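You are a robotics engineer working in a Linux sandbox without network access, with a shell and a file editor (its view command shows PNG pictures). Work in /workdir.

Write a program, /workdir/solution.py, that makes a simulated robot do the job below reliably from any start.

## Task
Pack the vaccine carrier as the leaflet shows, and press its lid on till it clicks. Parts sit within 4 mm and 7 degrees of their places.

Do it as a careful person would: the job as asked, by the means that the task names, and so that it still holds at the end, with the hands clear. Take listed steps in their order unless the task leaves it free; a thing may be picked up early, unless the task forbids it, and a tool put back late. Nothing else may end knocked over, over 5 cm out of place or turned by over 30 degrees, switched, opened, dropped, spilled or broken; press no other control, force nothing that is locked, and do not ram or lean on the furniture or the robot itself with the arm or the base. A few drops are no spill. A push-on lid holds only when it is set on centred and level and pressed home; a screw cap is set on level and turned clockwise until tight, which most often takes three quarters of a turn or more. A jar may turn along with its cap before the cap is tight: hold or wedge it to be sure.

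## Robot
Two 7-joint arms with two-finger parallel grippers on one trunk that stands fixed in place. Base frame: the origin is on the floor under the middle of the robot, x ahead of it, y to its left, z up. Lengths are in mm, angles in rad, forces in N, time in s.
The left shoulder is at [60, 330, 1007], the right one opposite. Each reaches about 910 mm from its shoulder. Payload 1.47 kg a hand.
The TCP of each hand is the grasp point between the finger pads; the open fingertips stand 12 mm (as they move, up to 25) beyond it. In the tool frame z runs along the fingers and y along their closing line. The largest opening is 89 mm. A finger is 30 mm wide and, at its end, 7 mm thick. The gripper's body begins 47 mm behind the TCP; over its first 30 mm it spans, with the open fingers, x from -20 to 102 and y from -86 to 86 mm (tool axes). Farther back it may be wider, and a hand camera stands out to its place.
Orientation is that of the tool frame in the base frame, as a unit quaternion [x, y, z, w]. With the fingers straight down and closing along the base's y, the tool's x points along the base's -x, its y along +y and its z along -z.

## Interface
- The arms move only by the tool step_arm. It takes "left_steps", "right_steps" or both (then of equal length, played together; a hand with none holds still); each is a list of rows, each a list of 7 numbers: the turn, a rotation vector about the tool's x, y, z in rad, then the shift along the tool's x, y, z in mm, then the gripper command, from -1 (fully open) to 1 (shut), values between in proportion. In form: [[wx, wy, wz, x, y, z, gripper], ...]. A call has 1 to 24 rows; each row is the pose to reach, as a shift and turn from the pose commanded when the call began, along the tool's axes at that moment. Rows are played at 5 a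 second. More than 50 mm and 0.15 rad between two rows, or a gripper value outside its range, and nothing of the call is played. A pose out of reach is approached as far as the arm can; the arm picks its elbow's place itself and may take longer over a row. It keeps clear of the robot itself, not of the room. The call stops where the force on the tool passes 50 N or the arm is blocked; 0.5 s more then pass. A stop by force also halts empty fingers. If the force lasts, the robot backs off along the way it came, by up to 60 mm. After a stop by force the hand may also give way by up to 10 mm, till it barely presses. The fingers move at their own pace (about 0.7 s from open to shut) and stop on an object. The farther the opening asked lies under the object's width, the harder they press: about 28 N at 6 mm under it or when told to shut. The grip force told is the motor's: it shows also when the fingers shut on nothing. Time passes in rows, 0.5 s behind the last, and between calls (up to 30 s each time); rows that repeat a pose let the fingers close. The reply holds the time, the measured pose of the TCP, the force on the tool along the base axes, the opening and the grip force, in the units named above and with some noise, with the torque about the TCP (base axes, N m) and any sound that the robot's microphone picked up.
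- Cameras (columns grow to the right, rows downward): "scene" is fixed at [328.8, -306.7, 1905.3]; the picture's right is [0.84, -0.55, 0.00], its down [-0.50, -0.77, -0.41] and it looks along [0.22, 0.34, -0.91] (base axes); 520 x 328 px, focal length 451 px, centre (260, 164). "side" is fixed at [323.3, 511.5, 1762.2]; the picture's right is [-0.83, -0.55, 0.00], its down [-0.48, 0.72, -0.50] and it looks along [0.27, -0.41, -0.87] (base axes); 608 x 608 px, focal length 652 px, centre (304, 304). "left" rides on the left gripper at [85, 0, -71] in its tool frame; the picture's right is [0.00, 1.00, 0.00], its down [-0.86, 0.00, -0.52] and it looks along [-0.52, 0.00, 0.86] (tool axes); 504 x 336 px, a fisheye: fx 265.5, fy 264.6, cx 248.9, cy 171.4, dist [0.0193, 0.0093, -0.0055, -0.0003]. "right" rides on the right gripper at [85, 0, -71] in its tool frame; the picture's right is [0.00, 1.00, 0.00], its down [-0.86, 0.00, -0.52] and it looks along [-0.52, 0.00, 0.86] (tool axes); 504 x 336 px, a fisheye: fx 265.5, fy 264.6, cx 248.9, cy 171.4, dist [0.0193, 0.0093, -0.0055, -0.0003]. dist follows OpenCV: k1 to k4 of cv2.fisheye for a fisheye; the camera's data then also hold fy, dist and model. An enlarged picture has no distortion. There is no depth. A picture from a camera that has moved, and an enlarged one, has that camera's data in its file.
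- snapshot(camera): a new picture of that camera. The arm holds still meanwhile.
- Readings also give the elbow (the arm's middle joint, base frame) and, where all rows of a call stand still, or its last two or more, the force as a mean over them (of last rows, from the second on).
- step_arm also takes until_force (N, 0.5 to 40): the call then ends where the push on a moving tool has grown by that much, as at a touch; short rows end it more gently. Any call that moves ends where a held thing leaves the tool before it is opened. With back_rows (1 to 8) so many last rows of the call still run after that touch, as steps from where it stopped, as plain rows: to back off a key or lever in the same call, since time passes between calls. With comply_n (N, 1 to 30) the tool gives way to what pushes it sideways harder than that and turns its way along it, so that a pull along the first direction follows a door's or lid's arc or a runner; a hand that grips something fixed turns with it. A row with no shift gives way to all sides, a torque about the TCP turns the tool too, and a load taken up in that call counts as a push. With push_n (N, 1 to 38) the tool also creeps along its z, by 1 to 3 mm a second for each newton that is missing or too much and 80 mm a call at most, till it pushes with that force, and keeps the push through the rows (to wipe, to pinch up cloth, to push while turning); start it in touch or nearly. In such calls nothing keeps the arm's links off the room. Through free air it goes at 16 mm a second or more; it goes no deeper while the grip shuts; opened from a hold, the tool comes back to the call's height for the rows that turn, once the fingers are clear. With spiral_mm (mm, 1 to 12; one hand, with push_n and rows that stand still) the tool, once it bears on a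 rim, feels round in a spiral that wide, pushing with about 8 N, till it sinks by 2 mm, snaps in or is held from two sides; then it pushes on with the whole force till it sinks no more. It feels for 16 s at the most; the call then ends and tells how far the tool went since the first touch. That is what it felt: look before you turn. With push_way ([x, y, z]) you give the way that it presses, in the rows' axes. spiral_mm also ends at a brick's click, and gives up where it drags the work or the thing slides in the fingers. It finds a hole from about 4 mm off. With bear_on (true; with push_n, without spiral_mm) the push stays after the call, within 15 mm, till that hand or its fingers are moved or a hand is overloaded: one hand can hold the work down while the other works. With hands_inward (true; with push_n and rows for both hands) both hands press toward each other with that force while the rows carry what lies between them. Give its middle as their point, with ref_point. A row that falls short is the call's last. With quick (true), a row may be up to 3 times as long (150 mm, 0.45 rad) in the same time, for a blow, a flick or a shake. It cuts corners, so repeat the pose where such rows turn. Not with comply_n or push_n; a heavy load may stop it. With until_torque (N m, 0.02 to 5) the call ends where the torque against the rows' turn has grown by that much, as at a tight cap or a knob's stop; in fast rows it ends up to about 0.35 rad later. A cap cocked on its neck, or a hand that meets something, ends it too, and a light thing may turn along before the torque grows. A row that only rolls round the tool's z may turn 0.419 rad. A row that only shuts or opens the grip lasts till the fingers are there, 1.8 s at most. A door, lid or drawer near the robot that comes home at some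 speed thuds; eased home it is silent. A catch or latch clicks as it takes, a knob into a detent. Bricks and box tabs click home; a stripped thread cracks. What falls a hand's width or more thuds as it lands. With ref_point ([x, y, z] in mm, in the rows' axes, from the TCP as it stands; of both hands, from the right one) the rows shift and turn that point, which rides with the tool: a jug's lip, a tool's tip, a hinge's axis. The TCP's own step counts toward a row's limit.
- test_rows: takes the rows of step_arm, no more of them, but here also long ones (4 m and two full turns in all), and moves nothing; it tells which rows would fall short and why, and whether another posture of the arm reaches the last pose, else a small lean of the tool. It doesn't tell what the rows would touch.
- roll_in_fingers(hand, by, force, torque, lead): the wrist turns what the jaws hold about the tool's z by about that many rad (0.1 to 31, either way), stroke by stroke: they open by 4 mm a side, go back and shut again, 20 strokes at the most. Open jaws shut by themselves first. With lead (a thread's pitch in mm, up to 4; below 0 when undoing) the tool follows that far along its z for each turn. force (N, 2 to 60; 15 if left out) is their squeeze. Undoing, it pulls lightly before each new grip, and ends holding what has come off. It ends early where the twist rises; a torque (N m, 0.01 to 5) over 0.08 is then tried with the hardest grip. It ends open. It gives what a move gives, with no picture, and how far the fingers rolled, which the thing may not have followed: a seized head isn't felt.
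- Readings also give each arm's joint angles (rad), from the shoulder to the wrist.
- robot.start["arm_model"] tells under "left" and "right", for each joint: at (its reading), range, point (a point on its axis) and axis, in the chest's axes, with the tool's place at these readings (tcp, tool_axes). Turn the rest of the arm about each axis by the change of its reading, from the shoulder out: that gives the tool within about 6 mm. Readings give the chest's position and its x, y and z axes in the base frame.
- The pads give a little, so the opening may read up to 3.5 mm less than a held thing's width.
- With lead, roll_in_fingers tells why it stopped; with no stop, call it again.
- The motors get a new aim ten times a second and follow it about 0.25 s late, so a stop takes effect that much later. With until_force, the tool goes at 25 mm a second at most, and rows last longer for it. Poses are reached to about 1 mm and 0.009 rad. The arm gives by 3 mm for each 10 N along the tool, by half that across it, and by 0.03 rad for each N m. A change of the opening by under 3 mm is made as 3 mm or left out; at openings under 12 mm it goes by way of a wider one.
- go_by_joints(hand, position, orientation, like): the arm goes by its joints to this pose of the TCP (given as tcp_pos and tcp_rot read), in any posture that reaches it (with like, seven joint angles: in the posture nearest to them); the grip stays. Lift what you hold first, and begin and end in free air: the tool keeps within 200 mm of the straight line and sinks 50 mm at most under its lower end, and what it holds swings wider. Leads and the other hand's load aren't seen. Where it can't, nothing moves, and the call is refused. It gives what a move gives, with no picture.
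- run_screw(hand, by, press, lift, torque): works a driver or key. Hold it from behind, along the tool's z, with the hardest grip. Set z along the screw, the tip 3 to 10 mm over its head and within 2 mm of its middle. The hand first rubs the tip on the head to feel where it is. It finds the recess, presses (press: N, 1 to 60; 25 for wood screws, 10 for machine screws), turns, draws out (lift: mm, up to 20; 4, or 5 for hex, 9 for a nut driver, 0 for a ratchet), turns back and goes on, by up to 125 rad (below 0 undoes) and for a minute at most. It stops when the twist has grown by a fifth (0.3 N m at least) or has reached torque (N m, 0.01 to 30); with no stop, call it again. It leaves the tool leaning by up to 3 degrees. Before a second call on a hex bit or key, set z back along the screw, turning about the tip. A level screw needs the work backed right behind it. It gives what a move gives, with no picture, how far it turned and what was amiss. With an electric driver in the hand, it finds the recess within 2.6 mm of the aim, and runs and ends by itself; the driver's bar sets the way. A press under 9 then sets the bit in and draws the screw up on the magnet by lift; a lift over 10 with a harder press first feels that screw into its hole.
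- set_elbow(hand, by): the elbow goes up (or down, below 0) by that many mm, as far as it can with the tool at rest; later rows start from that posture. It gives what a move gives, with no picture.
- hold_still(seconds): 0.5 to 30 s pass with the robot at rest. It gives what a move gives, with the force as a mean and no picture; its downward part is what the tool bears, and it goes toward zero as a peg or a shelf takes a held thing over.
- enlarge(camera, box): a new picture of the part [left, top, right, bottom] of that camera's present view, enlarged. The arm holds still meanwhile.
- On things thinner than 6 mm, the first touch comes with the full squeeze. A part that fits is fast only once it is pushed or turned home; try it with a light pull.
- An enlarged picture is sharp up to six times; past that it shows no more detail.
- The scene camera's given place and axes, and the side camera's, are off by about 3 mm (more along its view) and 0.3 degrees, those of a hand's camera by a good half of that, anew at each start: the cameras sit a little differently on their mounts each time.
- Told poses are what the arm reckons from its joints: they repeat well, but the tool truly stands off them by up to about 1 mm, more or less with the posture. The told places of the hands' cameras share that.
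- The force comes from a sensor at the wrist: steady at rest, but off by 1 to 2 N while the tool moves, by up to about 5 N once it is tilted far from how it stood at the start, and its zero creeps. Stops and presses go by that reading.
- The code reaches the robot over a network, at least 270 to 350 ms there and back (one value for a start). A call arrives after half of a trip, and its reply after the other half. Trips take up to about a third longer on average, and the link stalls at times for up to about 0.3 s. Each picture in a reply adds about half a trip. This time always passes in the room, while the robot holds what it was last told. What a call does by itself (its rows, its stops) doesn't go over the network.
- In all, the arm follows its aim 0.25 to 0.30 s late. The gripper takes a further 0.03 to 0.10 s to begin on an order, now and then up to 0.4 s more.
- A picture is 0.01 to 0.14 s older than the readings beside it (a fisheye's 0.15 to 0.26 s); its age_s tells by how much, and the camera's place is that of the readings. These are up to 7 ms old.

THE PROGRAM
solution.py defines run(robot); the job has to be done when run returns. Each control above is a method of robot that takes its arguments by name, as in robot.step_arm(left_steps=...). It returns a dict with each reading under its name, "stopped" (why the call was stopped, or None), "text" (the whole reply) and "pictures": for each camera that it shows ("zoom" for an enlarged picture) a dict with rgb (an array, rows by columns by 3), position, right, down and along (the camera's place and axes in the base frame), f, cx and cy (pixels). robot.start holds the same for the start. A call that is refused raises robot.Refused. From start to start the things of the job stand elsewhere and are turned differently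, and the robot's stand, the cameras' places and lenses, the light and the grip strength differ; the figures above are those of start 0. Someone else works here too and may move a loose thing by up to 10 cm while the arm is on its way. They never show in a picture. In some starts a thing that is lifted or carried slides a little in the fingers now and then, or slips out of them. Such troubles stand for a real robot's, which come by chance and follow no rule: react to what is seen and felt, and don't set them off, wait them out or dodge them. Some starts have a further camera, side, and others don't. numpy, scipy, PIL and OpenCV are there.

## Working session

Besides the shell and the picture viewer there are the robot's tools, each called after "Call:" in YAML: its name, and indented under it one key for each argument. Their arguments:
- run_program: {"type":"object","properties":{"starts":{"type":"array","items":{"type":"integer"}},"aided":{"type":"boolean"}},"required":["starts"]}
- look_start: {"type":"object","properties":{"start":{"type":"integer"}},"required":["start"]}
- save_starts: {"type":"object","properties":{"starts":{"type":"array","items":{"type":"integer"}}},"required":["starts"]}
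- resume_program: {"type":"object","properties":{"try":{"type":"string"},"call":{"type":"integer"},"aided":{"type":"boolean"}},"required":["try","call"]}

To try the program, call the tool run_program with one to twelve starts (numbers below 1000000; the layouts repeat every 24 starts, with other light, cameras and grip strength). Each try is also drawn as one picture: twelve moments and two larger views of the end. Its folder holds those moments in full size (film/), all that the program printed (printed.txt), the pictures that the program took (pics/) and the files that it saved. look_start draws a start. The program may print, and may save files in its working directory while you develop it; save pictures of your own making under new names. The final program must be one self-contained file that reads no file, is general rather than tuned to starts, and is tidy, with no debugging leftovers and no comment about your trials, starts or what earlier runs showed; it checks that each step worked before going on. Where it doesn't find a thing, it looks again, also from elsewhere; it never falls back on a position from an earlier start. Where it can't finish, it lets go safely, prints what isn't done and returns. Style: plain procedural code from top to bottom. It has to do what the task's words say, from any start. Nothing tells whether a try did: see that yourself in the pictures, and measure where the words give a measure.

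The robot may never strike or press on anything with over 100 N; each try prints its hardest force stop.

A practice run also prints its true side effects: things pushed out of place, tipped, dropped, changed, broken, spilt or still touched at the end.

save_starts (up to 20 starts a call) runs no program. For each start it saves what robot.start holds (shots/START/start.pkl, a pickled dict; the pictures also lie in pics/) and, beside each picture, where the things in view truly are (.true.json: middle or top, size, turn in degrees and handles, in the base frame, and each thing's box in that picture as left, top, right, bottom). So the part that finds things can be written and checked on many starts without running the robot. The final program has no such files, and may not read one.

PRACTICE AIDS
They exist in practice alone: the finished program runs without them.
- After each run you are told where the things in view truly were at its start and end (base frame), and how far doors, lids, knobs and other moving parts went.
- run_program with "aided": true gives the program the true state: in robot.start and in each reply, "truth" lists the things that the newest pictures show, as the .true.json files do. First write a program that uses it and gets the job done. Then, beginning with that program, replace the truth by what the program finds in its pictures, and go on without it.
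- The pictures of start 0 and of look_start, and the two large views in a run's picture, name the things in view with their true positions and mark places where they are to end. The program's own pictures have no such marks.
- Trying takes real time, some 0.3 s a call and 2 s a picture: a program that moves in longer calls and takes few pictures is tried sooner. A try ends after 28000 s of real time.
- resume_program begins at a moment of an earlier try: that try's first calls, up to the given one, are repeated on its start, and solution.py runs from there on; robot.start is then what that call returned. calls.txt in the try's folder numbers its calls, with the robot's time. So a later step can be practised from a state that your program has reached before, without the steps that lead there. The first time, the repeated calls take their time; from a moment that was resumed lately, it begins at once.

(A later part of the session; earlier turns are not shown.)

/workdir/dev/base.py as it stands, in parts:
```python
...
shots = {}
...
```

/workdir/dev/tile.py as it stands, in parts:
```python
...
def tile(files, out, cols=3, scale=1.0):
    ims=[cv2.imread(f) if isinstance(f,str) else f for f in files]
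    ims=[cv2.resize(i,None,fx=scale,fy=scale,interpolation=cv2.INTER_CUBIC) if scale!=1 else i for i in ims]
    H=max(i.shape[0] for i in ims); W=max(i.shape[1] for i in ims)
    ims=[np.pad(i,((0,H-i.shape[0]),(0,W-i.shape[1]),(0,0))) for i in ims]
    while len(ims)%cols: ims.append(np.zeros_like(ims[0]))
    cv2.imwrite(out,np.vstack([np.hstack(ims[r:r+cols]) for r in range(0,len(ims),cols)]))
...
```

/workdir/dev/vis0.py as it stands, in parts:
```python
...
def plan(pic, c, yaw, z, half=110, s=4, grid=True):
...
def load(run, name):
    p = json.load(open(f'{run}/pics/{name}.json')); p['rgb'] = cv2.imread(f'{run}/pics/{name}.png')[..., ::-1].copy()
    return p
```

View /workdir/pics/a.png

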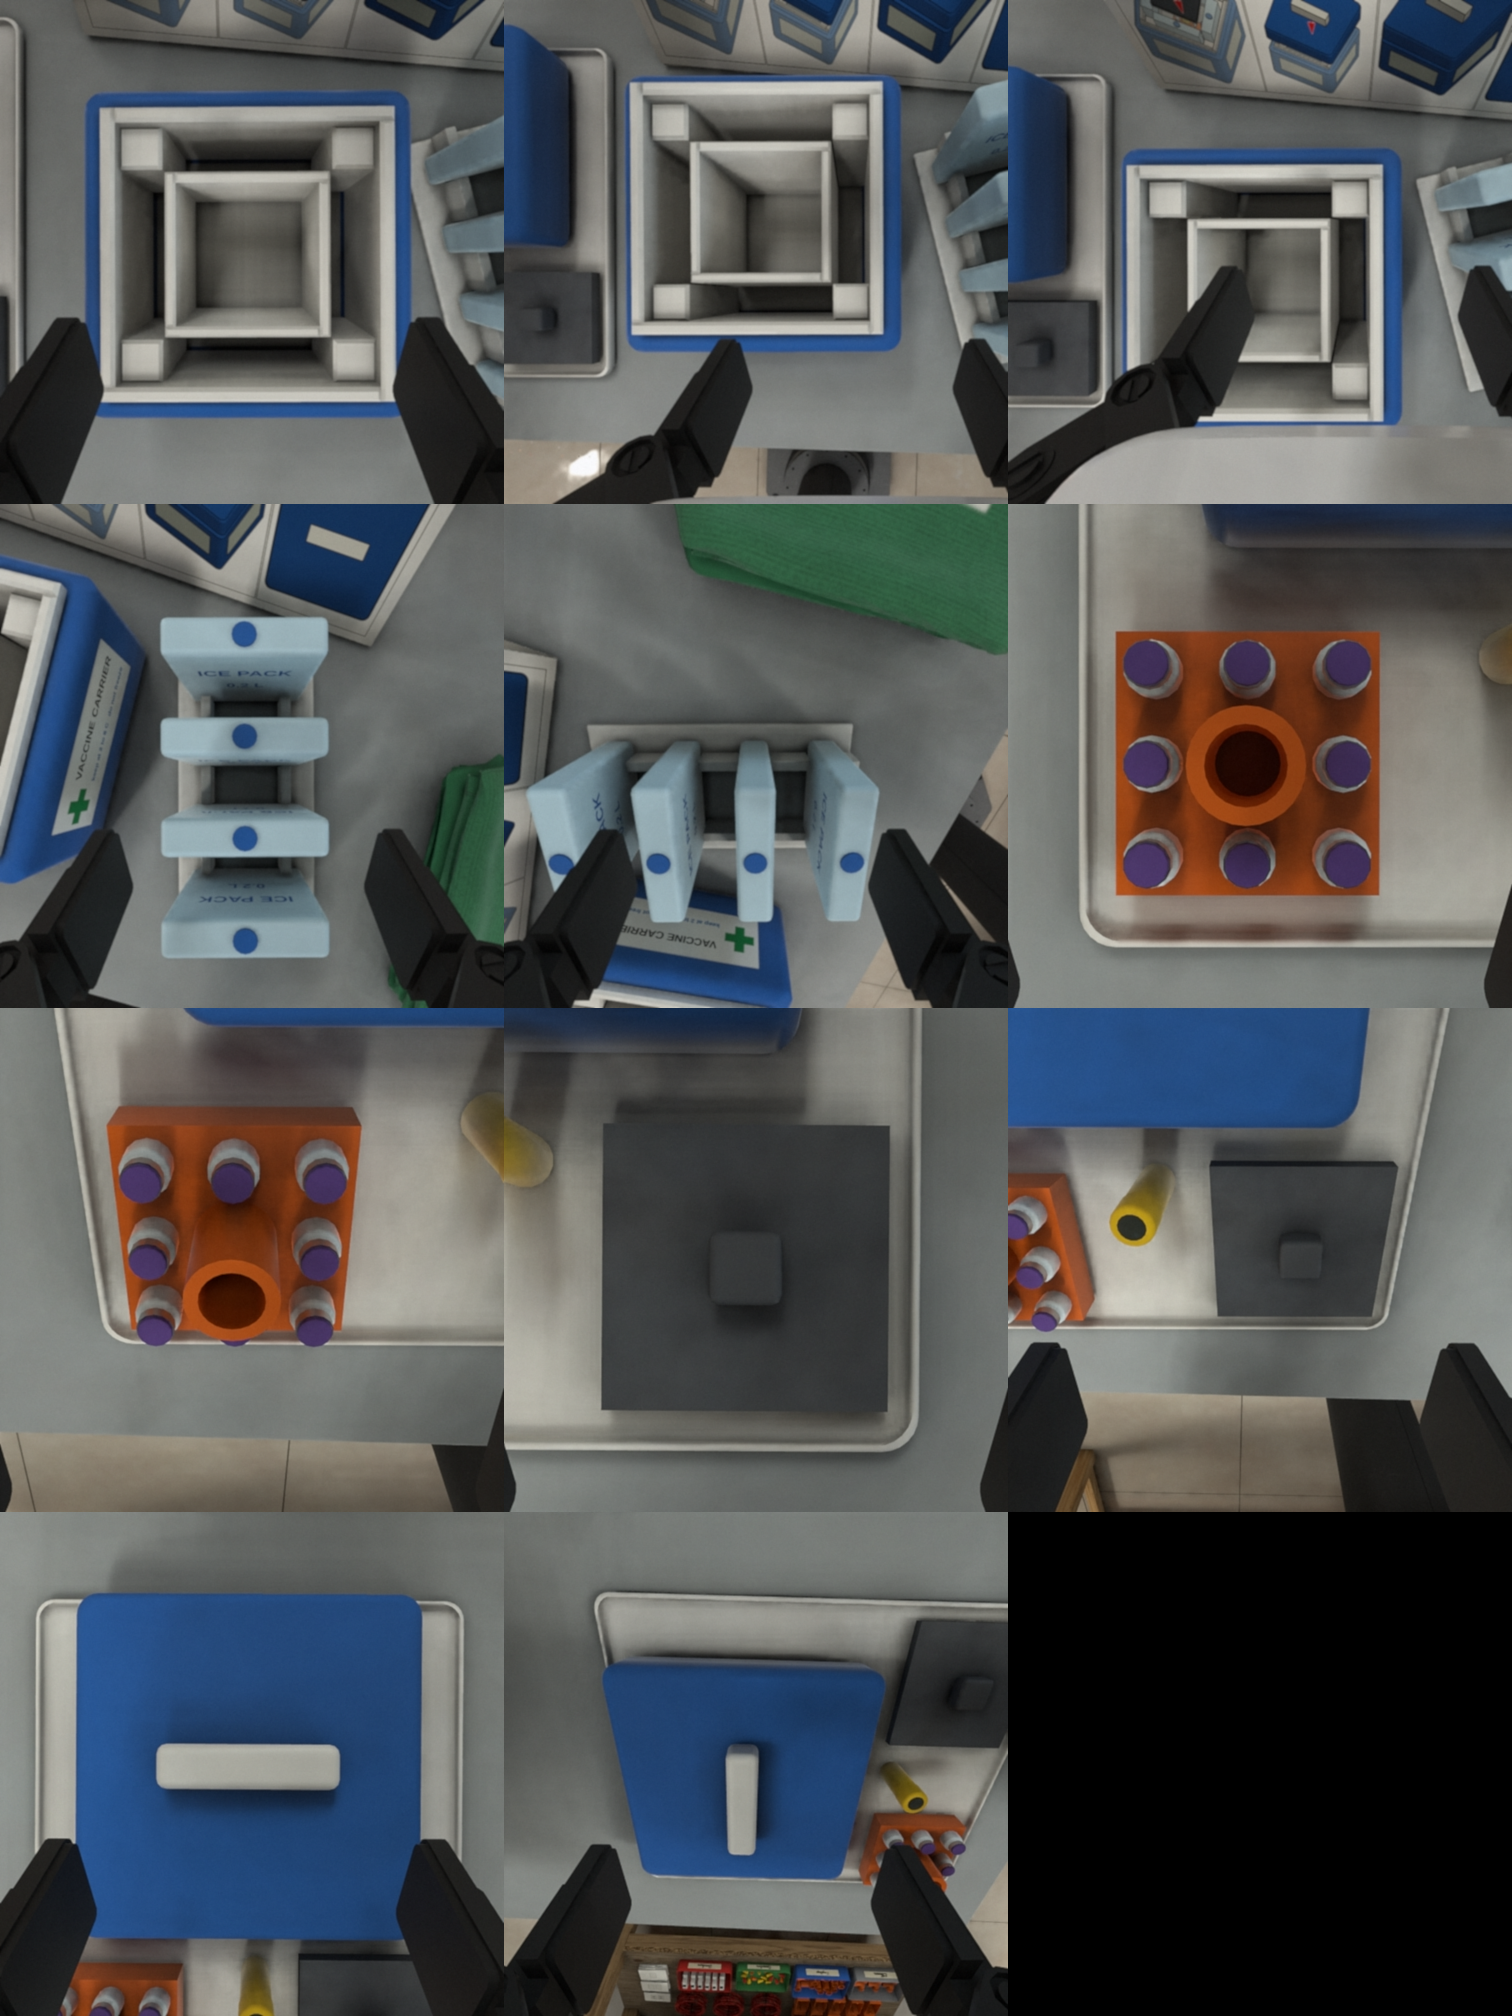

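View /workdir/pics/b.png

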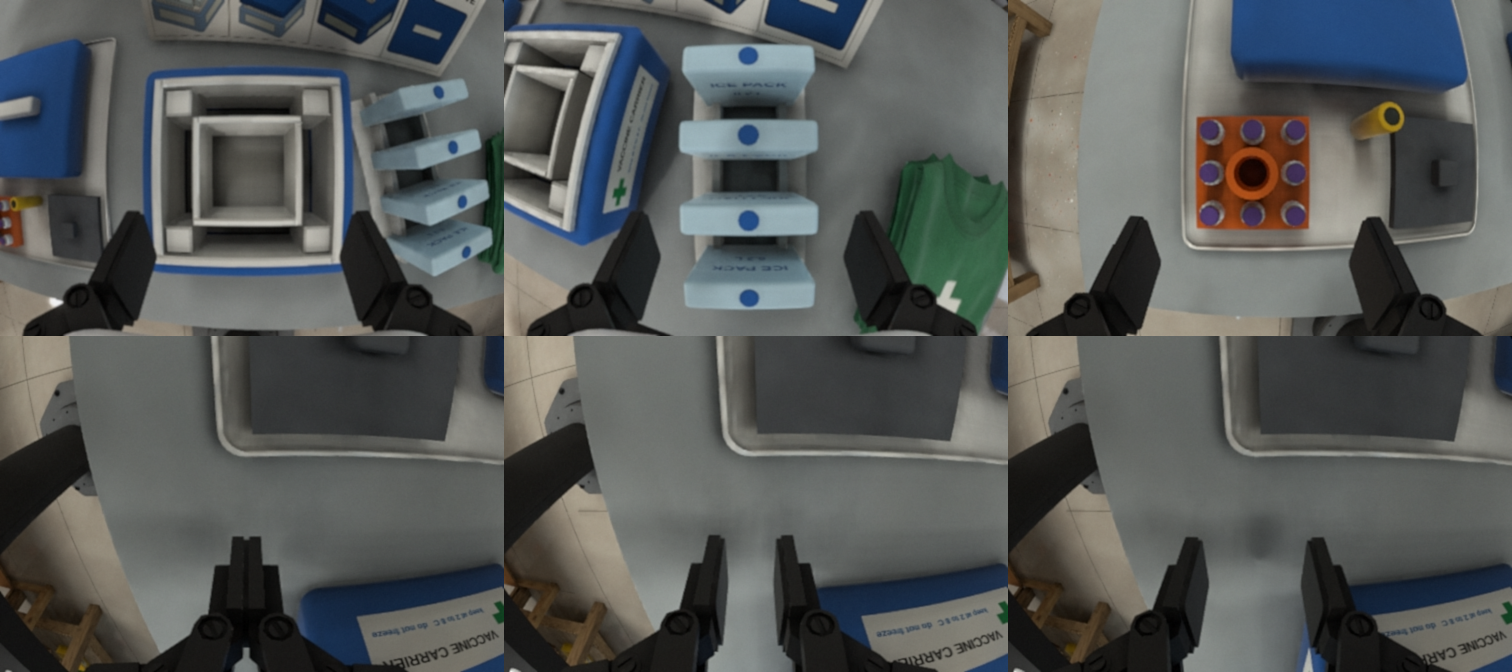

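```bash
cd /workdir; cat > /tmp/t.py <<'EOF'
import sys; sys.path.insert(0,'dev')
from vis0 import *; from tile import tile
sh=pickle.load(open('runs/004_start1/shots.pkl','rb'))
for k in sh: print(k, sh[k][0]['position'], sh[k][0]['f'], sh[k][0]['cx'], sh[k][0]['cy'])
a=[plan(sh['c0z'][0],(692,-8),np.radians(2),848,100,4), plan(sh['c1z'][0],(692,-8),np.radians(2),848,100,4),
plan(sh['c0z'][0],(692,-8),np.radians(2),840,100,4), plan(sh['c1z'][0],(692,-8),np.radians(2),840,100,4)]
tile(a,'pics/a.png',2)
EOF
python /tmp/t.py
```

```text
c0 [ 691.8   -8.1 1060.5] 265.5 248.9 171.4
c0z [ 691.7   -8.1 1060.6] 390.7 249.4 254.9
c1z [ 639.5  -69.7 1020.1] 270.4 349.3 295.4
c2z [ 739.8  -69.7 1019.5] 274.9 348.9 221.6
p0 [ 699.2 -214.6 1020.3] 265.5 248.9 171.4
p0z [ 699.3 -214.5 1020.2] 312.4 249.5 275.0
p1 [ 701.4 -328.9  999.9] 265.5 248.9 171.4
p1z [ 701.3 -328.9  999.9] 312.4 249.5 275.0
v0 [601.6 389.2 948.5] 265.5 248.9 171.4
v0z [601.7 389.2 948.6] 606.1 248.7 255.7
v1z [699.9 388.7 949.6] 606.1 248.7 255.7
f0z [606.3 231.6 949.6] 606.1 248.7 255.7
f1z [719.  259.4 959.8] 433.5 249.2 255.0
l0z [767.4 314.9 998.6] 390.7 249.4 254.9
l1z [766.2 182.5 998.5] 312.4 249.5 275.0
g1 [559.7 213.3 860.1] 265.5 248.9 171.4
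g0.5 [559.4 214.2 859.6] 265.5 248.9 171.4
g0 [559.6 214.2 859.3] 265.5 248.9 171.4
```

View /workdir/pics/a.png

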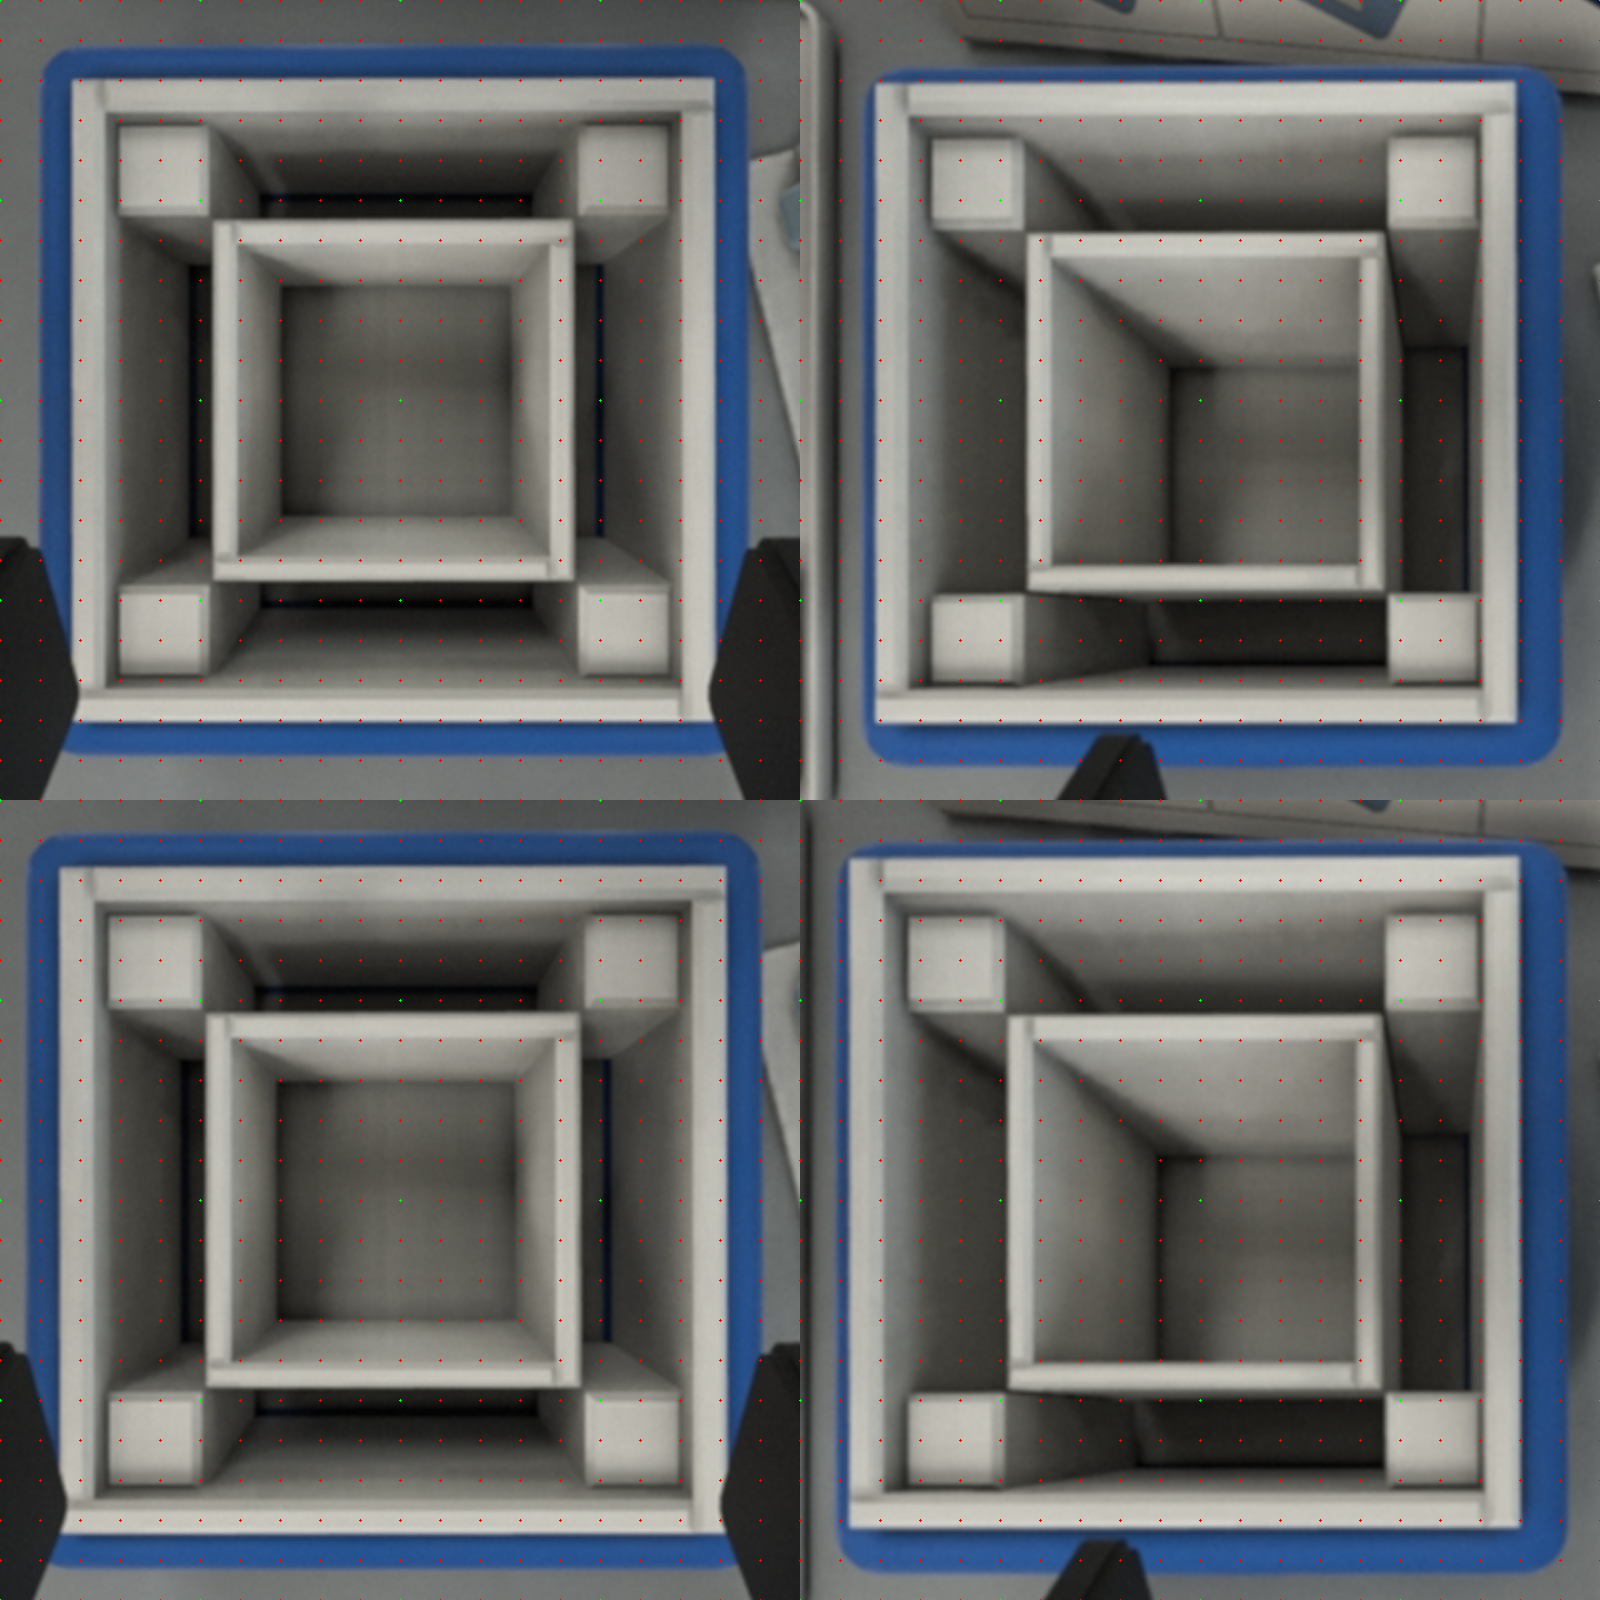

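```bash
cd /workdir; cat >> dev/vis0.py <<'EOF'
def ray(pic, u, v):
    u, v = u + 0.0, v + 0.0
    if pic.get('model') == 'fisheye':
        x, y = (u - pic['cx']) / pic['f'], (v - pic['cy']) / pic['fy']
        rd = np.hypot(x, y); t = rd; k = pic['dist']
        for _ in range(8): t = rd / (1 + k[0]*t**2 + k[1]*t**4 + k[2]*t**6 + k[3]*t**8)
        d = np.array([x/rd*np.sin(t), y/rd*np.sin(t), np.cos(t)])
    else:
        d = np.array([(u - pic['cx']) / pic['f'], (v - pic['cy']) / pic['f'], 1])
    d = d[0]*np.array(pic['right']) + d[1]*np.array(pic['down']) + d[2]*np.array(pic['along'])
    return np.array(pic['position']), d/np.linalg.norm(d)
def onz(pic, u, v, z):
    o, d = ray(pic, u, v); return o + d*(z-o[2])/d[2]
def tri(*obs):
    A = np.zeros((3,3)); b = np.zeros(3)
    for pic, u, v in obs:
        o, d = ray(pic, u, v); M = np.eye(3)-np.outer(d,d); A += M; b += M@o
    return np.linalg.solve(A, b)
EOF
cat > /tmp/t.py <<'EOF'
import sys; sys.path.insert(0,'dev')
from vis0 import *; from tile import tile
np.set_printoptions(precision=1,suppress=True)
sh={k:v[0] for k,v in pickle.load(open('runs/004_start1/shots.pkl','rb')).items()}
v0,v1,f0,f1,l0,l1,p0,p1=[sh[k] for k in 'v0z v1z f0z f1z l0z l1z p0z p1z'.split()]
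print('tube top', tri((v0,238,261),(v1,232,293)))
print('vial cap', tri((v0,139,158),(v1,140,174)), tri((v0,339,359),(v1,314,322)))
print('plate corners', tri((v0,108,128),(v1,108,117)), tri((v0,371,128),(v1,361,117)))
print('tube outer', onz(v0,179,261,804), onz(v0,297,261,804),'inner',onz(v0,197,261,804), onz(v0,281,261,804))
print('vial cap d', onz(v0,116,158,786), onz(v0,162,158,786))
print('foam', tri((f0,100,116),(f1,202,158)), tri((f0,385,118),(f1,390,158)), tri((f0,98,402),(f1,210,308)))
print('knob', onz(f0,206,260,768), onz(f0,277,260,768))
print('logger', onz(f1,103,217,799), onz(f1,148,217,799), onz(f1,109,219,799), onz(f1,138,219,799))
print('handle', onz(l0,157,255,808), onz(l0,340,255,808), onz(l0,250,233,808), onz(l0,250,277,808))
print('lid', onz(l0,77,255,782), onz(l0,422,255,782), onz(l0,250,83,782), onz(l0,250,426,782))
print('table edge', onz(v1,0,425,740), onz(v1,480,436,740), onz(sh['c1z'],0,440,740), onz(sh['c1z'],440,456,740))
print('cap', tri((p0,244,232),(p1,154,359)), onz(p0,232,232,849), onz(p0,257,232,849))
print('pack', onz(p0,160,232,847), onz(p0,329,232,847), onz(p0,200,214,847), onz(p0,200,253,847))
print('leaflet foot', onz(sh['c0z'],80,38,740), onz(sh['c0z'],500,72,740), onz(p0,372,140,740))
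a=[plan(v0,(601,389),np.radians(2),804,50,6), plan(v1,(601,389),np.radians(2),804,50,6), plan(p0,(695,-216),np.radians(16),770,100,3),plan(p1,(695,-216),np.radians(16),770,100,3)]
tile(a,'pics/a.png',2)
EOF
python /tmp/t.py
```

```text
tube top [599.6 391.1 804.4]
vial cap [626.6 419.4 782.7] [573.2 362.9 782.3]
plate corners [637.9 431.8 765.4] [640.4 352.6 765.1]
tube outer [599.1 405.1 804. ] [600. 377. 804.] inner [599.3 400.9 804. ] [599.9 380.8 804. ]
vial cap d [625.9 424.8 786. ] [626.2 412.5 786. ]
foam [649.1 280.1 753.7] [652.1 188.1 753.4] [557.  277.4 754.2]
knob [604.1 243.4 768. ] [604.9 222.2 768. ]
logger [638.1 316.8 799. ] [638.7 298.3 799. ] [637.3 314.4 799. ] [637.7 302.5 799. ]
handle [765.1 360.5 808. ] [768.3 271.3 808. ] [777.4 315.5 808. ] [756.  314.7 808. ]
lid [763.1 411.1 782. ] [770. 220. 782.] [861.7 318.6 782. ] [671.7 311.7 782. ]
table edge [473.1 503.8 740. ] [474.2 269.  740. ] [475.5 287.4 740. ] [ 473.6 -170.   740. ]
cap [ 722.3 -206.   847.1] [ 719.8 -199.8  849. ] [ 723.6 -213.   849. ]
pack [ 709.  -161.3  847. ] [ 734.9 -251.4  847. ] [ 724.7 -179.8  847. ] [ 704.  -185.8  847. ]
leaflet foot [865.4 137.8 740. ] [ 847.9 -207.3  740. ] [ 847.2 -288.7  740. ]
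```

View /workdir/pics/a.png

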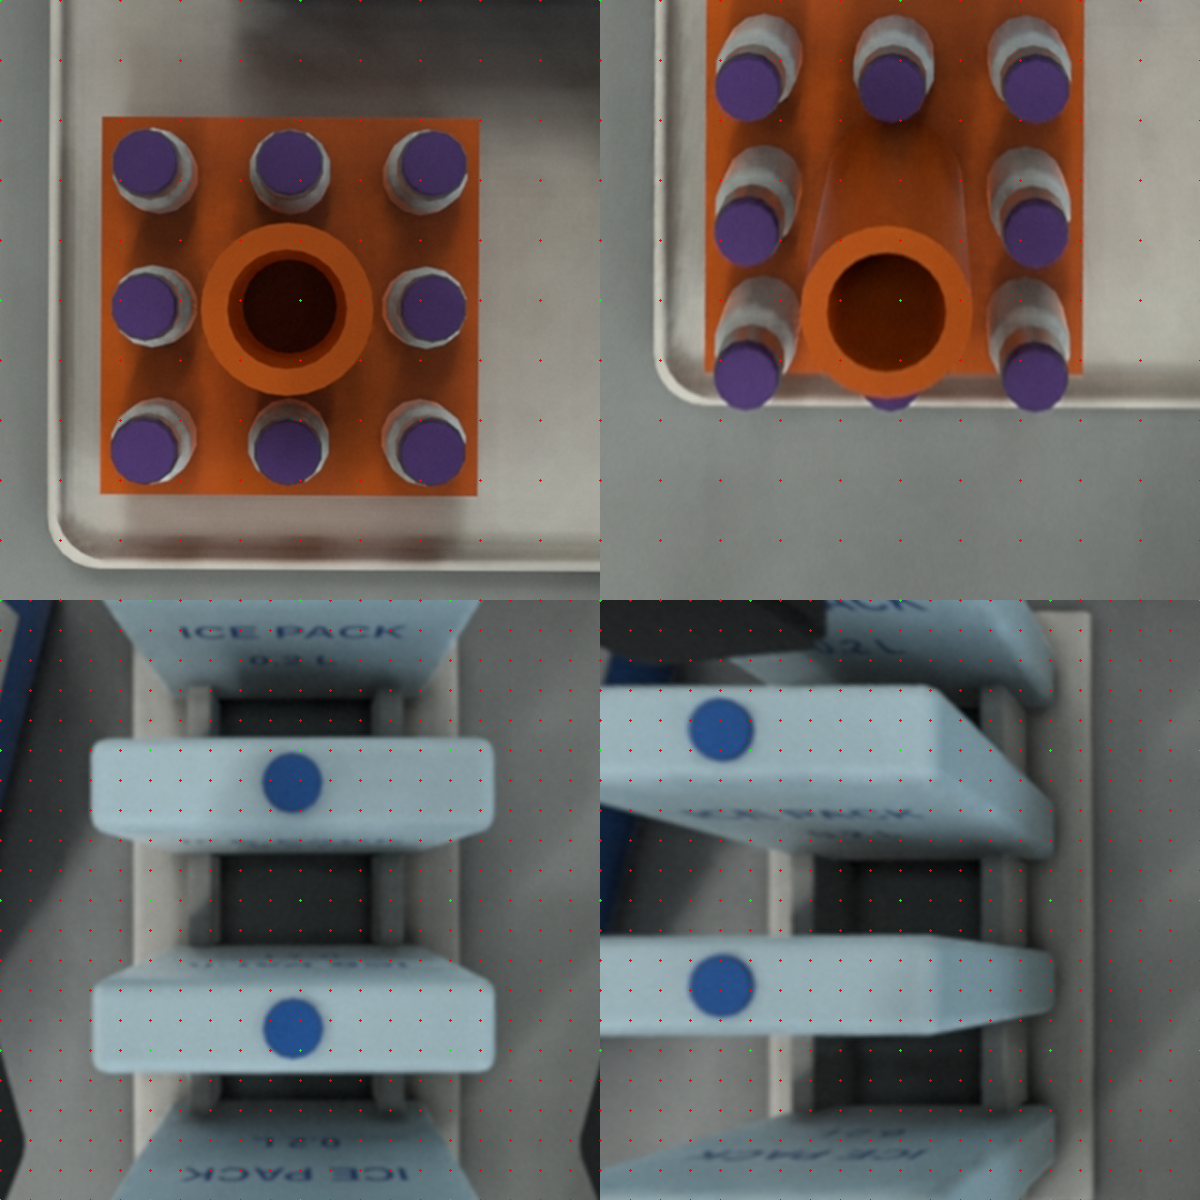

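```bash
cd /workdir
cat > dev/aided.py <<'EOF'
import numpy as np, pickle, cv2
from scipy.spatial.transform import Rotation as Rot
S = {'grip': {'left': -1.0, 'right': -1.0}}
SH = {'left': np.array([60., 330, 1007]), 'right': np.array([60., -330, 1007])}
rad = np.radians
def wrap(a, period=2*np.pi): return (a + period/2) % period - period/2
def rz(a): return Rot.from_euler('z', a).as_matrix()
def axes(h, lean=0.0): return rz(h) @ Rot.from_euler('y', -lean).as_matrix() @ np.diag([1., -1, -1])
def frame(p, R):
    T = np.eye(4); T[:3, :3] = R; T[:3, 3] = p; return T
def up(T, dz):
    T = T.copy(); T[2, 3] += dz; return T
def tcp(h):
    r = S['r']; return frame(r[h + '_tcp_pos'], Rot.from_quat(r[h + '_tcp_rot']).as_matrix())
def call(name, **kw):
    r = getattr(S['robot'], name)(**kw)
    if 'left_tcp_pos' in r: S['r'] = r
    for t in r.get('truth') or []: pass
    if r.get('truth'): S['truth'] = r['truth']
    extra = [k for k in r if k not in S.setdefault('keys', set())]
    S['keys'] |= set(extra)
    if extra and len(S['keys']) > len(extra): print('NEW', {k: r[k] for k in extra if k not in ('truth', 'pictures')})
    if 'sound' in r['text'] or 'click' in r['text'] or 'thud' in r['text']: print('SOUND', [l for l in r['text'].split('\n') if 'sound' in l or 'click' in l or 'thud' in l])
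    return r
def show(tag, h):
    r = S['r']
    print(f"{tag} t={r['t']} p={r[h+'_tcp_pos']} F={r[h+'_contact_force']} M={r[h+'_moment']} w={r[h+'_width']} gf={r[h+'_grip_force']} q={np.round(r[h+'_joint angles'],1).tolist()} stop={(r['stopped'] or '')[:70]}")
def slack(h, T):
    d = T[:3, 3] - 247 * T[:3, 2] - SH[h]
    a = d @ T[:3, 2]
    return 648.7 - np.hypot(a, np.sqrt(d @ d - a * a) - 76)
def azimuth(h, T):
    d = T[:3, 3] - 247 * T[:3, 2] - SH[h]
    return np.arctan2(d[1], d[0])
def heading(T): return np.arctan2(T[0, 1], -T[1, 1])
def within(h, T, margin=6):
    T = T.copy()
    for _ in range(40):
        s = slack(h, T)
        if s >= margin - 0.1: break
        a = azimuth(h, T); T[:2, 3] -= (margin - s) * np.array([np.cos(a), np.sin(a)])
    return T
def play(h, poses, **kw):
    for i in range(0, len(poses), 24):
        inv = np.linalg.inv(tcp(h)); rows = []
        for T in poses[i:i+24]:
            D = inv @ T
            rows.append([float(x) for x in (*Rot.from_matrix(D[:3, :3]).as_rotvec(), *D[:3, 3], S['grip'][h])])
        r = call('step_arm', **{h + '_steps': rows}, **kw)
        if r['stopped']: return r
    return r
def move(h, B, step=35, hold=0, **kw):
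    A = tcp(h)
    h0, h1 = (azimuth(h, T) + wrap(heading(T) - azimuth(h, T)) for T in (A, B))
    R0, R1 = rz(-h0) @ A[:3, :3], rz(-h1) @ B[:3, :3]
    w = Rot.from_matrix(R0.T @ R1).as_rotvec()
    n = int(max(np.linalg.norm(B[:3, 3] - A[:3, 3]) / step, np.hypot(h1 - h0, np.linalg.norm(w)) / 0.12)) + 1
    poses = [within(h, frame(A[:3, 3] + t * (B[:3, 3] - A[:3, 3]), rz(h0 + t * (h1 - h0)) @ R0 @ Rot.from_rotvec(t * w).as_matrix()), 2) for t in np.arange(1, n + 1) / n]
    return play(h, poses + poses[-1:] * hold, **kw)
def jaws(h, width):
    S['grip'][h] = float(np.clip(1 - width / 44.4, -1, 1))
    return call('step_arm', **{h + '_steps': [[0, 0, 0, 0, 0, 0, S['grip'][h]]] * 2})
def jump(h, T):
    a = azimuth(h, T); s = -1 if h == 'left' else 1
    like = [float(x) for x in (s * a, 0.5, 0, 1.5, 0, 1.0, -s * wrap(heading(T) - a))]
    return call('go_by_joints', hand=h, position=[float(x) for x in T[:3, 3]], orientation=[float(x) for x in Rot.from_matrix(T[:3, :3]).as_quat()], like=like)
shots = {}
def shot(name, cam, box=None):
    r = call('snapshot', camera=cam) if box is None else call('enlarge', camera=cam, box=box)
    p = list(r['pictures'].values())[0]
    shots[name] = dict(pic=p, tcp={k: tcp(k) for k in SH}, width={k: S['r'][k + '_width'] for k in SH}, truth=r.get('truth'))
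    cv2.imwrite(name + '.png', p['rgb'][..., ::-1])
NAMES = dict(carrier='vaccine carrier', pack='ice pack', holder='vial holder', logger='temperature logger', foam='foam pad', lid='carrier lid')
def truths(kind):
    return [t for t in S['truth'] if t['name'] == NAMES[kind]]
def poses(kind):
    return [frame([*t['centre'][:2], t['foot_top_z'][0]], rz(rad(t['yaw']))) for t in truths(kind)]
def tell(kind): print('   truth', kind, [(t['centre'], t['yaw'], t['tilt'], t['foot_top_z']) for t in truths(kind)])
GRIP = dict(pack=(85, 22, 2), holder=(44, 28.4, 24), logger=(40, 19, 24), foam=(12, 21, 4), lid=(43, 22, 2))
def plan(h, kind, src, dsts, clear, entry):
    low, width, n = GRIP[kind]; best = (np.inf,)
    for lean in rad(np.arange(0, 36, 5)):
        for k in range(n):
            R = axes(2 * np.pi * k / n, lean)
            G = frame(np.array([0, 0, low + 15 * np.sin(lean)]) - 25 * R[:, 2], R)
            for dst in dsts:
                Ts = [src @ G, up(src, clear) @ G, dst @ G, up(dst, entry + 10 - dst[2, 3]) @ G]
                s = min(slack(h, T) for T in Ts)
                roll = max(abs(wrap(heading(T) - azimuth(h, T))) for T in Ts)
                cost = lean * 4 + max(0, 15 - s) * 0.5 + roll * 0.2 + 100 * (roll > rad(150))
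                if cost < best[0]: best = (cost, s, lean, G, dst)
    print('plan', kind, 'slack %.1f lean %.0f' % (best[1], np.degrees(best[2])), 'headings', np.degrees([heading(src @ best[3]), heading(best[4] @ best[3])]).round())
    return best[3], best[4], best[1]
Z = [120, 60, 380, 320]
def transfer(h, kind, tag, src, dsts, clear, entry):
    G, dst, s = plan(h, kind, src, dsts, clear, entry)
    width = GRIP[kind][1]; T = src @ G
    S['grip'][h] = 1 - (width + 18) / 44.4
    move(h, within(h, up(T, 950 - T[2, 3])))
    move(h, within(h, up(T, 50)))
    shot(tag + '_a', h, Z)
    move(h, within(h, up(T, 25), 2)); move(h, T, step=5, until_force=6); show(' at grasp', h)
    jaws(h, 0); show(' shut', h)
    shot(tag + '_b', h, Z)
    move(h, up(T, clear), step=10); show(' lifted', h)
    move(h, within(h, up(T, 882 - src[2, 3])), step=25)
    move(h, within(h, up(dst @ G, 882 - dst[2, 3])), step=25); show(' carried', h)
    H = up(dst @ G, entry + 6 - dst[2, 3])
    move(h, H, step=10); move(h, H, hold=1); print('   err', (tcp(h)[:3, 3] - H[:3, 3]).round(1), np.degrees(Rot.from_matrix(tcp(h)[:3, :3] @ H[:3, :3].T).as_rotvec()).round(2))
    move(h, H, hold=1); print('   err', (tcp(h)[:3, 3] - H[:3, 3]).round(1), np.degrees(Rot.from_matrix(tcp(h)[:3, :3] @ H[:3, :3].T).as_rotvec()).round(2))
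    shot(tag + '_c', h); shot(tag + '_cz', h, [60, 0, 440, 336]); tell(kind); print('   want', (H @ np.linalg.inv(G))[:3, 3].round(1))
    move(h, up(H, -20), step=2, until_force=5); show(' entered', h)
    if not S['r']['stopped']: move(h, up(dst @ G, -6), step=4, until_force=5); show(' down', h)
    print('   bottom', (tcp(h) @ np.linalg.inv(G))[:3, 3].round(1))
    if kind == 'lid':
        r = call('step_arm', **{h + '_steps': [[0, 0, 0, 0, 0, 0, 1]] * 12}, push_n=38, push_way=[float(x) for x in tcp(h)[:3, :3].T @ [0, 0, -1]]); show(' pressed', h); print(r['text'])
    jaws(h, width + 7); show(' open', h)
    move(h, within(h, up(tcp(h), 40)), step=10); move(h, within(h, up(tcp(h), 990 - tcp(h)[2, 3])))
    shot(tag + '_d', h, [60, 0, 440, 336]); tell(kind)
def view(h, c, head):
    R = axes(head, rad(31)); return move(h, within(h, frame(np.array(c) - R @ [85, 0, -71], R)))
def run(robot):
    S['robot'] = robot; S['r'] = robot.start; S['truth'] = robot.start['truth']
    try: job()
    finally: pickle.dump(shots, open('shots.pkl', 'wb'))
def job():
    C0 = poses('carrier')[0]; packs = sorted(poses('pack'), key=lambda T: T[0, 3])
    jump('left', frame([520, 400, 1020], axes(0, rad(15)))); jump('right', frame([520, -400, 1020], axes(0, rad(15))))
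    h = 'left' if C0[1, 3] > 0 else 'right'
    view(h, [C0[0, 3], C0[1, 3], 1070], 0); shot('carrier0', h, [110, 30, 390, 310])
    R = axes(np.pi if h == 'left' else 0, 0)
    G = frame([0, -83, 108 - 24 + 25], R)
    S['grip'][h] = 1 - 40 / 44.4
    move(h, up(C0 @ G, 50)); move(h, C0 @ G, step=5, until_force=6); show('wall', h); jaws(h, 0); show('wall shut', h)
    C = frame([590, C0[1, 3], 740], rz(rad(-90)))
    move(h, C @ G, step=8, until_force=25); show('dragged', h); jaws(h, 38); move(h, up(tcp(h), 60))
    view(h, [C[0, 3], C[1, 3], 1070], 0); shot('carrier1', h, [110, 30, 390, 310]); tell('carrier')
    if h == 'left': move('left', frame([520, 450, 1020], axes(0, rad(15))))
    for i, k in enumerate((1, 0, 2, 3)):
        h = 'right'
        view(h, [packs[2][0, 3], packs[2][1, 3], 1050], 0); shot(f'rack{i}', h, [90, 0, 410, 320]); shot('scene', 'scene')
        C = poses('carrier')[0]
        rest = sorted([T for T in poses('pack') if T[2, 3] < 750], key=lambda T: T[0, 3]); src = rest[0]
        dsts = [C @ frame(rz(k * np.pi / 2) @ [59.5, 0, 24], rz(k * np.pi / 2 + np.pi / 2 + f)) for f in (0, np.pi)]
        if len(rest) == 2:
            G, dst, s = plan(h, 'pack', rest[1], dsts, 30, 868)
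            if s < 10:
                G = plan(h, 'pack', src, [src], 5, 750)[0]; T = up(src @ G, -12)
                S['grip'][h] = 1 - 40 / 44.4
                move(h, up(T, 60)); move(h, T, step=5, until_force=6); jaws(h, 0); move(h, up(T, 3))
                T2 = T.copy(); T2[:3, 3] -= 32 * src[:3, 1]
                move(h, up(T2, 3), step=4, until_force=15); show('rack dragged', h); move(h, T2, until_force=4); jaws(h, 38); move(h, up(T2, 100))
                shot('scene', 'scene'); tell('pack')
                src = sorted([T for T in poses('pack') if T[2, 3] < 750], key=lambda T: T[0, 3])[0]
        transfer(h, 'pack', f'pack{i}', src, dsts, 30, 848 if i == 0 else 868)
    move('right', frame([520, -450, 1020], axes(0, rad(15))))
    h = 'left'
    for kind, z, entry in (('holder', 23, 868), ('logger', 45, 824), ('foam', 100, 868), ('lid', 98, 868)):
        shot('scene', 'scene'); src = poses(kind)[0]
        view(h, [src[0, 3], src[1, 3], 1000], 0); shot(kind + '_v', h, [110, 30, 390, 310]); shot('scene', 'scene')
        C = poses('carrier')[0]; dst = up(C, z)
        if kind == 'logger': dst = up(poses('holder')[0], 22)
        transfer(h, kind, kind, poses(kind)[0], [dst @ frame([0, 0, 0], rz(a)) for a in (rad(np.arange(0, 360, 15)) if kind == 'logger' else [0])], 8, entry)
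    move('left', frame([520, 450, 1020], axes(0, rad(15))))
EOF
cp dev/aided.py solution.py
```

```text
(no output)
```

Call:
run_program:
  starts: [4]
  aided: true

```text
start 4: the program ran to its end; ended at 375 s after 220 calls; force stops 0; side effects: none; picture: runs/005_start4/film.png
truly, at the start (base frame, mm): vaccine carrier middle [724.0, 88.0, 794.0], turned -94.0 degrees; ice pack middle [611.0, -132.0, 797.0], turned -88.0 degrees; ice pack middle [667.0, -131.0, 797.0], turned -88.0 degrees; ice pack middle [723.0, -129.0, 797.0], turned -88.0 degrees; ice pack middle [779.0, -128.0, 797.0], turned -88.0 degrees; vial holder middle [595.0, 426.0, 774.0], turned -87.0 degrees; temperature logger middle [599.0, 350.0, 771.0], turned -87.0 degrees; foam pad middle [603.0, 268.0, 756.0], turned -87.0 degrees; carrier lid middle [764.0, 355.0, 776.0], turned -87.0 degrees; green t-shirt middle [647.0, -413.0, 792.0], its own corners (two of the hem, then the upper outer ends) [[757.0, -388.0, 795.0], [754.0, -464.0, 789.0], [675.0, -480.0, 791.0], [678.0, -351.0, 792.0]], the middle of its top edge [759.0, -411.0, 791.0], 28% lying open
truly, at the end (base frame, mm): vaccine carrier middle [595.0, 89.0, 794.0], turned -90.0 degrees; ice pack middle [655.0, 89.0, 812.0], turned -91.0 degrees; ice pack middle [596.0, 30.0, 812.0], turned 180.0 degrees; ice pack middle [595.0, 148.0, 812.0], turned 180.0 degrees; ice pack middle [536.0, 88.0, 812.0], turned -90.0 degrees; vial holder middle [595.0, 87.0, 790.0], turned -91.0 degrees; temperature logger middle [595.0, 87.0, 809.0], turned -120.0 degrees; foam pad middle [596.0, 88.0, 852.0], turned -90.0 degrees; carrier lid middle [595.0, 89.0, 872.0], turned -90.0 degrees; green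 t-shirt middle [647.0, -413.0, 792.0], its own corners (two of the hem, then the upper outer ends) [[757.0, -388.0, 795.0], [754.0, -464.0, 789.0], [675.0, -480.0, 791.0], [678.0, -351.0, 792.0]], the middle of its top edge [759.0, -411.0, 791.0], 28% lying open; folded green t-shirt middle [666.0, -410.0, 771.0], turned -89.0 degrees; folded green t-shirt middle [665.0, -419.0, 750.0], turned -91.0 degrees; white kit tray middle [704.0, 351.0, 744.0], turned -87.0 degrees; ice pack rack middle [664.0, -130.0, 755.0], turned -88.0 degrees
truth foam [([593.0, 90.0, 852.0], -90.0, 0, [840.0, 864.0])]
plan lid slack 17.4 lean 0 headings [-87. -90.]
 at grasp t=345.1 p=[764.7, 355.5, 812.3] F=[-0.1, 0.0, 0.3] M=[0.01, -0.01, 0.0] w=39.6 gf=0.0 q=[-0.1, 1.1, 0.0, 0.9, -0.0, 1.2, -1.5] stop=
 shut t=346.8 p=[764.4, 355.3, 812.3] F=[-0.1, 0.2, 0.2] M=[0.14, -0.18, -0.01] w=22.0 gf=22.7 q=[-0.0, 1.1, 0.0, 0.9, -0.0, 1.2, -1.5] stop=
 lifted t=348.4 p=[764.5, 355.1, 820.4] F=[0.3, -0.1, 1.2] M=[0.05, -0.02, 0.12] w=22.0 gf=5.7 q=[-0.0, 1.0, 0.0, 0.9, -0.0, 1.2, -1.5] stop=
 carried t=354.0 p=[591.7, 89.9, 949.0] F=[-0.4, -0.1, -1.9] M=[0.02, -0.04, 0.0] w=22.0 gf=23.2 q=[0.3, 0.4, 0.2, 1.6, -0.1, 1.2, -1.1] stop=
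   err [0.6 0.2 0.6] [ 0.08 -0.08  0.32]
   err [-0.6 -0.4 -0.3] [ 0.08 -0.08 -0.16]
   truth lid [([592.0, 89.0, 890.0], -90.0, 0, [858.0, 922.0])]
   want [592.  90. 874.]
NEW {'stopped in row 10 (left hand)': "the force on the tool changed by as much as was asked; the commanded pose now lies on the row's line, as far along as the tool got"}
 entered t=361.7 p=[592.1, 90.4, 924.9] F=[-0.4, 0.0, -1.5] M=[-0.01, -0.07, 0.0] w=22.0 gf=22.7 q=[0.3, 0.4, 0.1, 1.6, -0.1, 1.1, -1.1] stop=stopped in row 10 (left hand): the force on the tool changed by as muc
   bottom [592.1  90.4 856.9]
NEW {'heard': 'snap'}
 pressed t=365.0 p=[595.0, 87.7, 913.0] F=[-9.8, 3.4, 31.2] M=[0.1, 0.37, 0.04] w=22.0 gf=22.1 q=[0.3, 0.4, 0.1, 1.6, -0.1, 1.1, -1.1] stop=
t: 365.0
left_tcp_pos: [595.0, 87.7, 913.0]
left_tcp_rot: [-0.706, 0.708, -0.009, 0.002]
left_contact_force: [-9.8, 3.4, 31.2]
left_mean force: [-8.62, 4.18, 25.61]
left_moment: [0.1, 0.37, 0.04]
left_width: 22.0
left_grip_force: 22.1
left_joint angles: [0.321, 0.431, 0.124, 1.635, -0.058, 1.063, -1.114]
left_elbow: [219.2, 269.9, 1251.2]
right_tcp_pos: [518.3, -449.2, 1021.6]
right_tcp_rot: [0.992, 0.001, 0.13, 0.001]
right_contact_force: [0.1, -0.2, 0.1]
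right_mean force: [0.04, -0.13, 0.02]
right_moment: [0.04, 0.02, 0.02]
right_width: 28.4
right_grip_force: 0.1
right_joint angles: [-0.946, -0.243, 0.613, 2.166, 0.272, 0.942, -0.468]
right_elbow: [68.0, -288.9, 1302.1]
left joints allow a turn about the tool's z of: [2.094, -4.712]
chest position: [-0.9, 0.1, 1006.9]
chest axes: [[1.0, 0.0, 0.0008], [0.0, 1.0, 0.0], [-0.0008, 0.0, 1.0]]
heard: snap
 open t=367.3 p=[595.0, 87.7, 913.0] F=[-0.2, -0.1, 0.4] M=[0.02, -0.02, -0.01] w=28.4 gf=0.0 q=[0.3, 0.4, 0.1, 1.6, -0.1, 1.1, -1.1] stop=
   truth lid [([595.0, 89.0, 872.0], -90.0, 0, [840.0, 904.0])]
```

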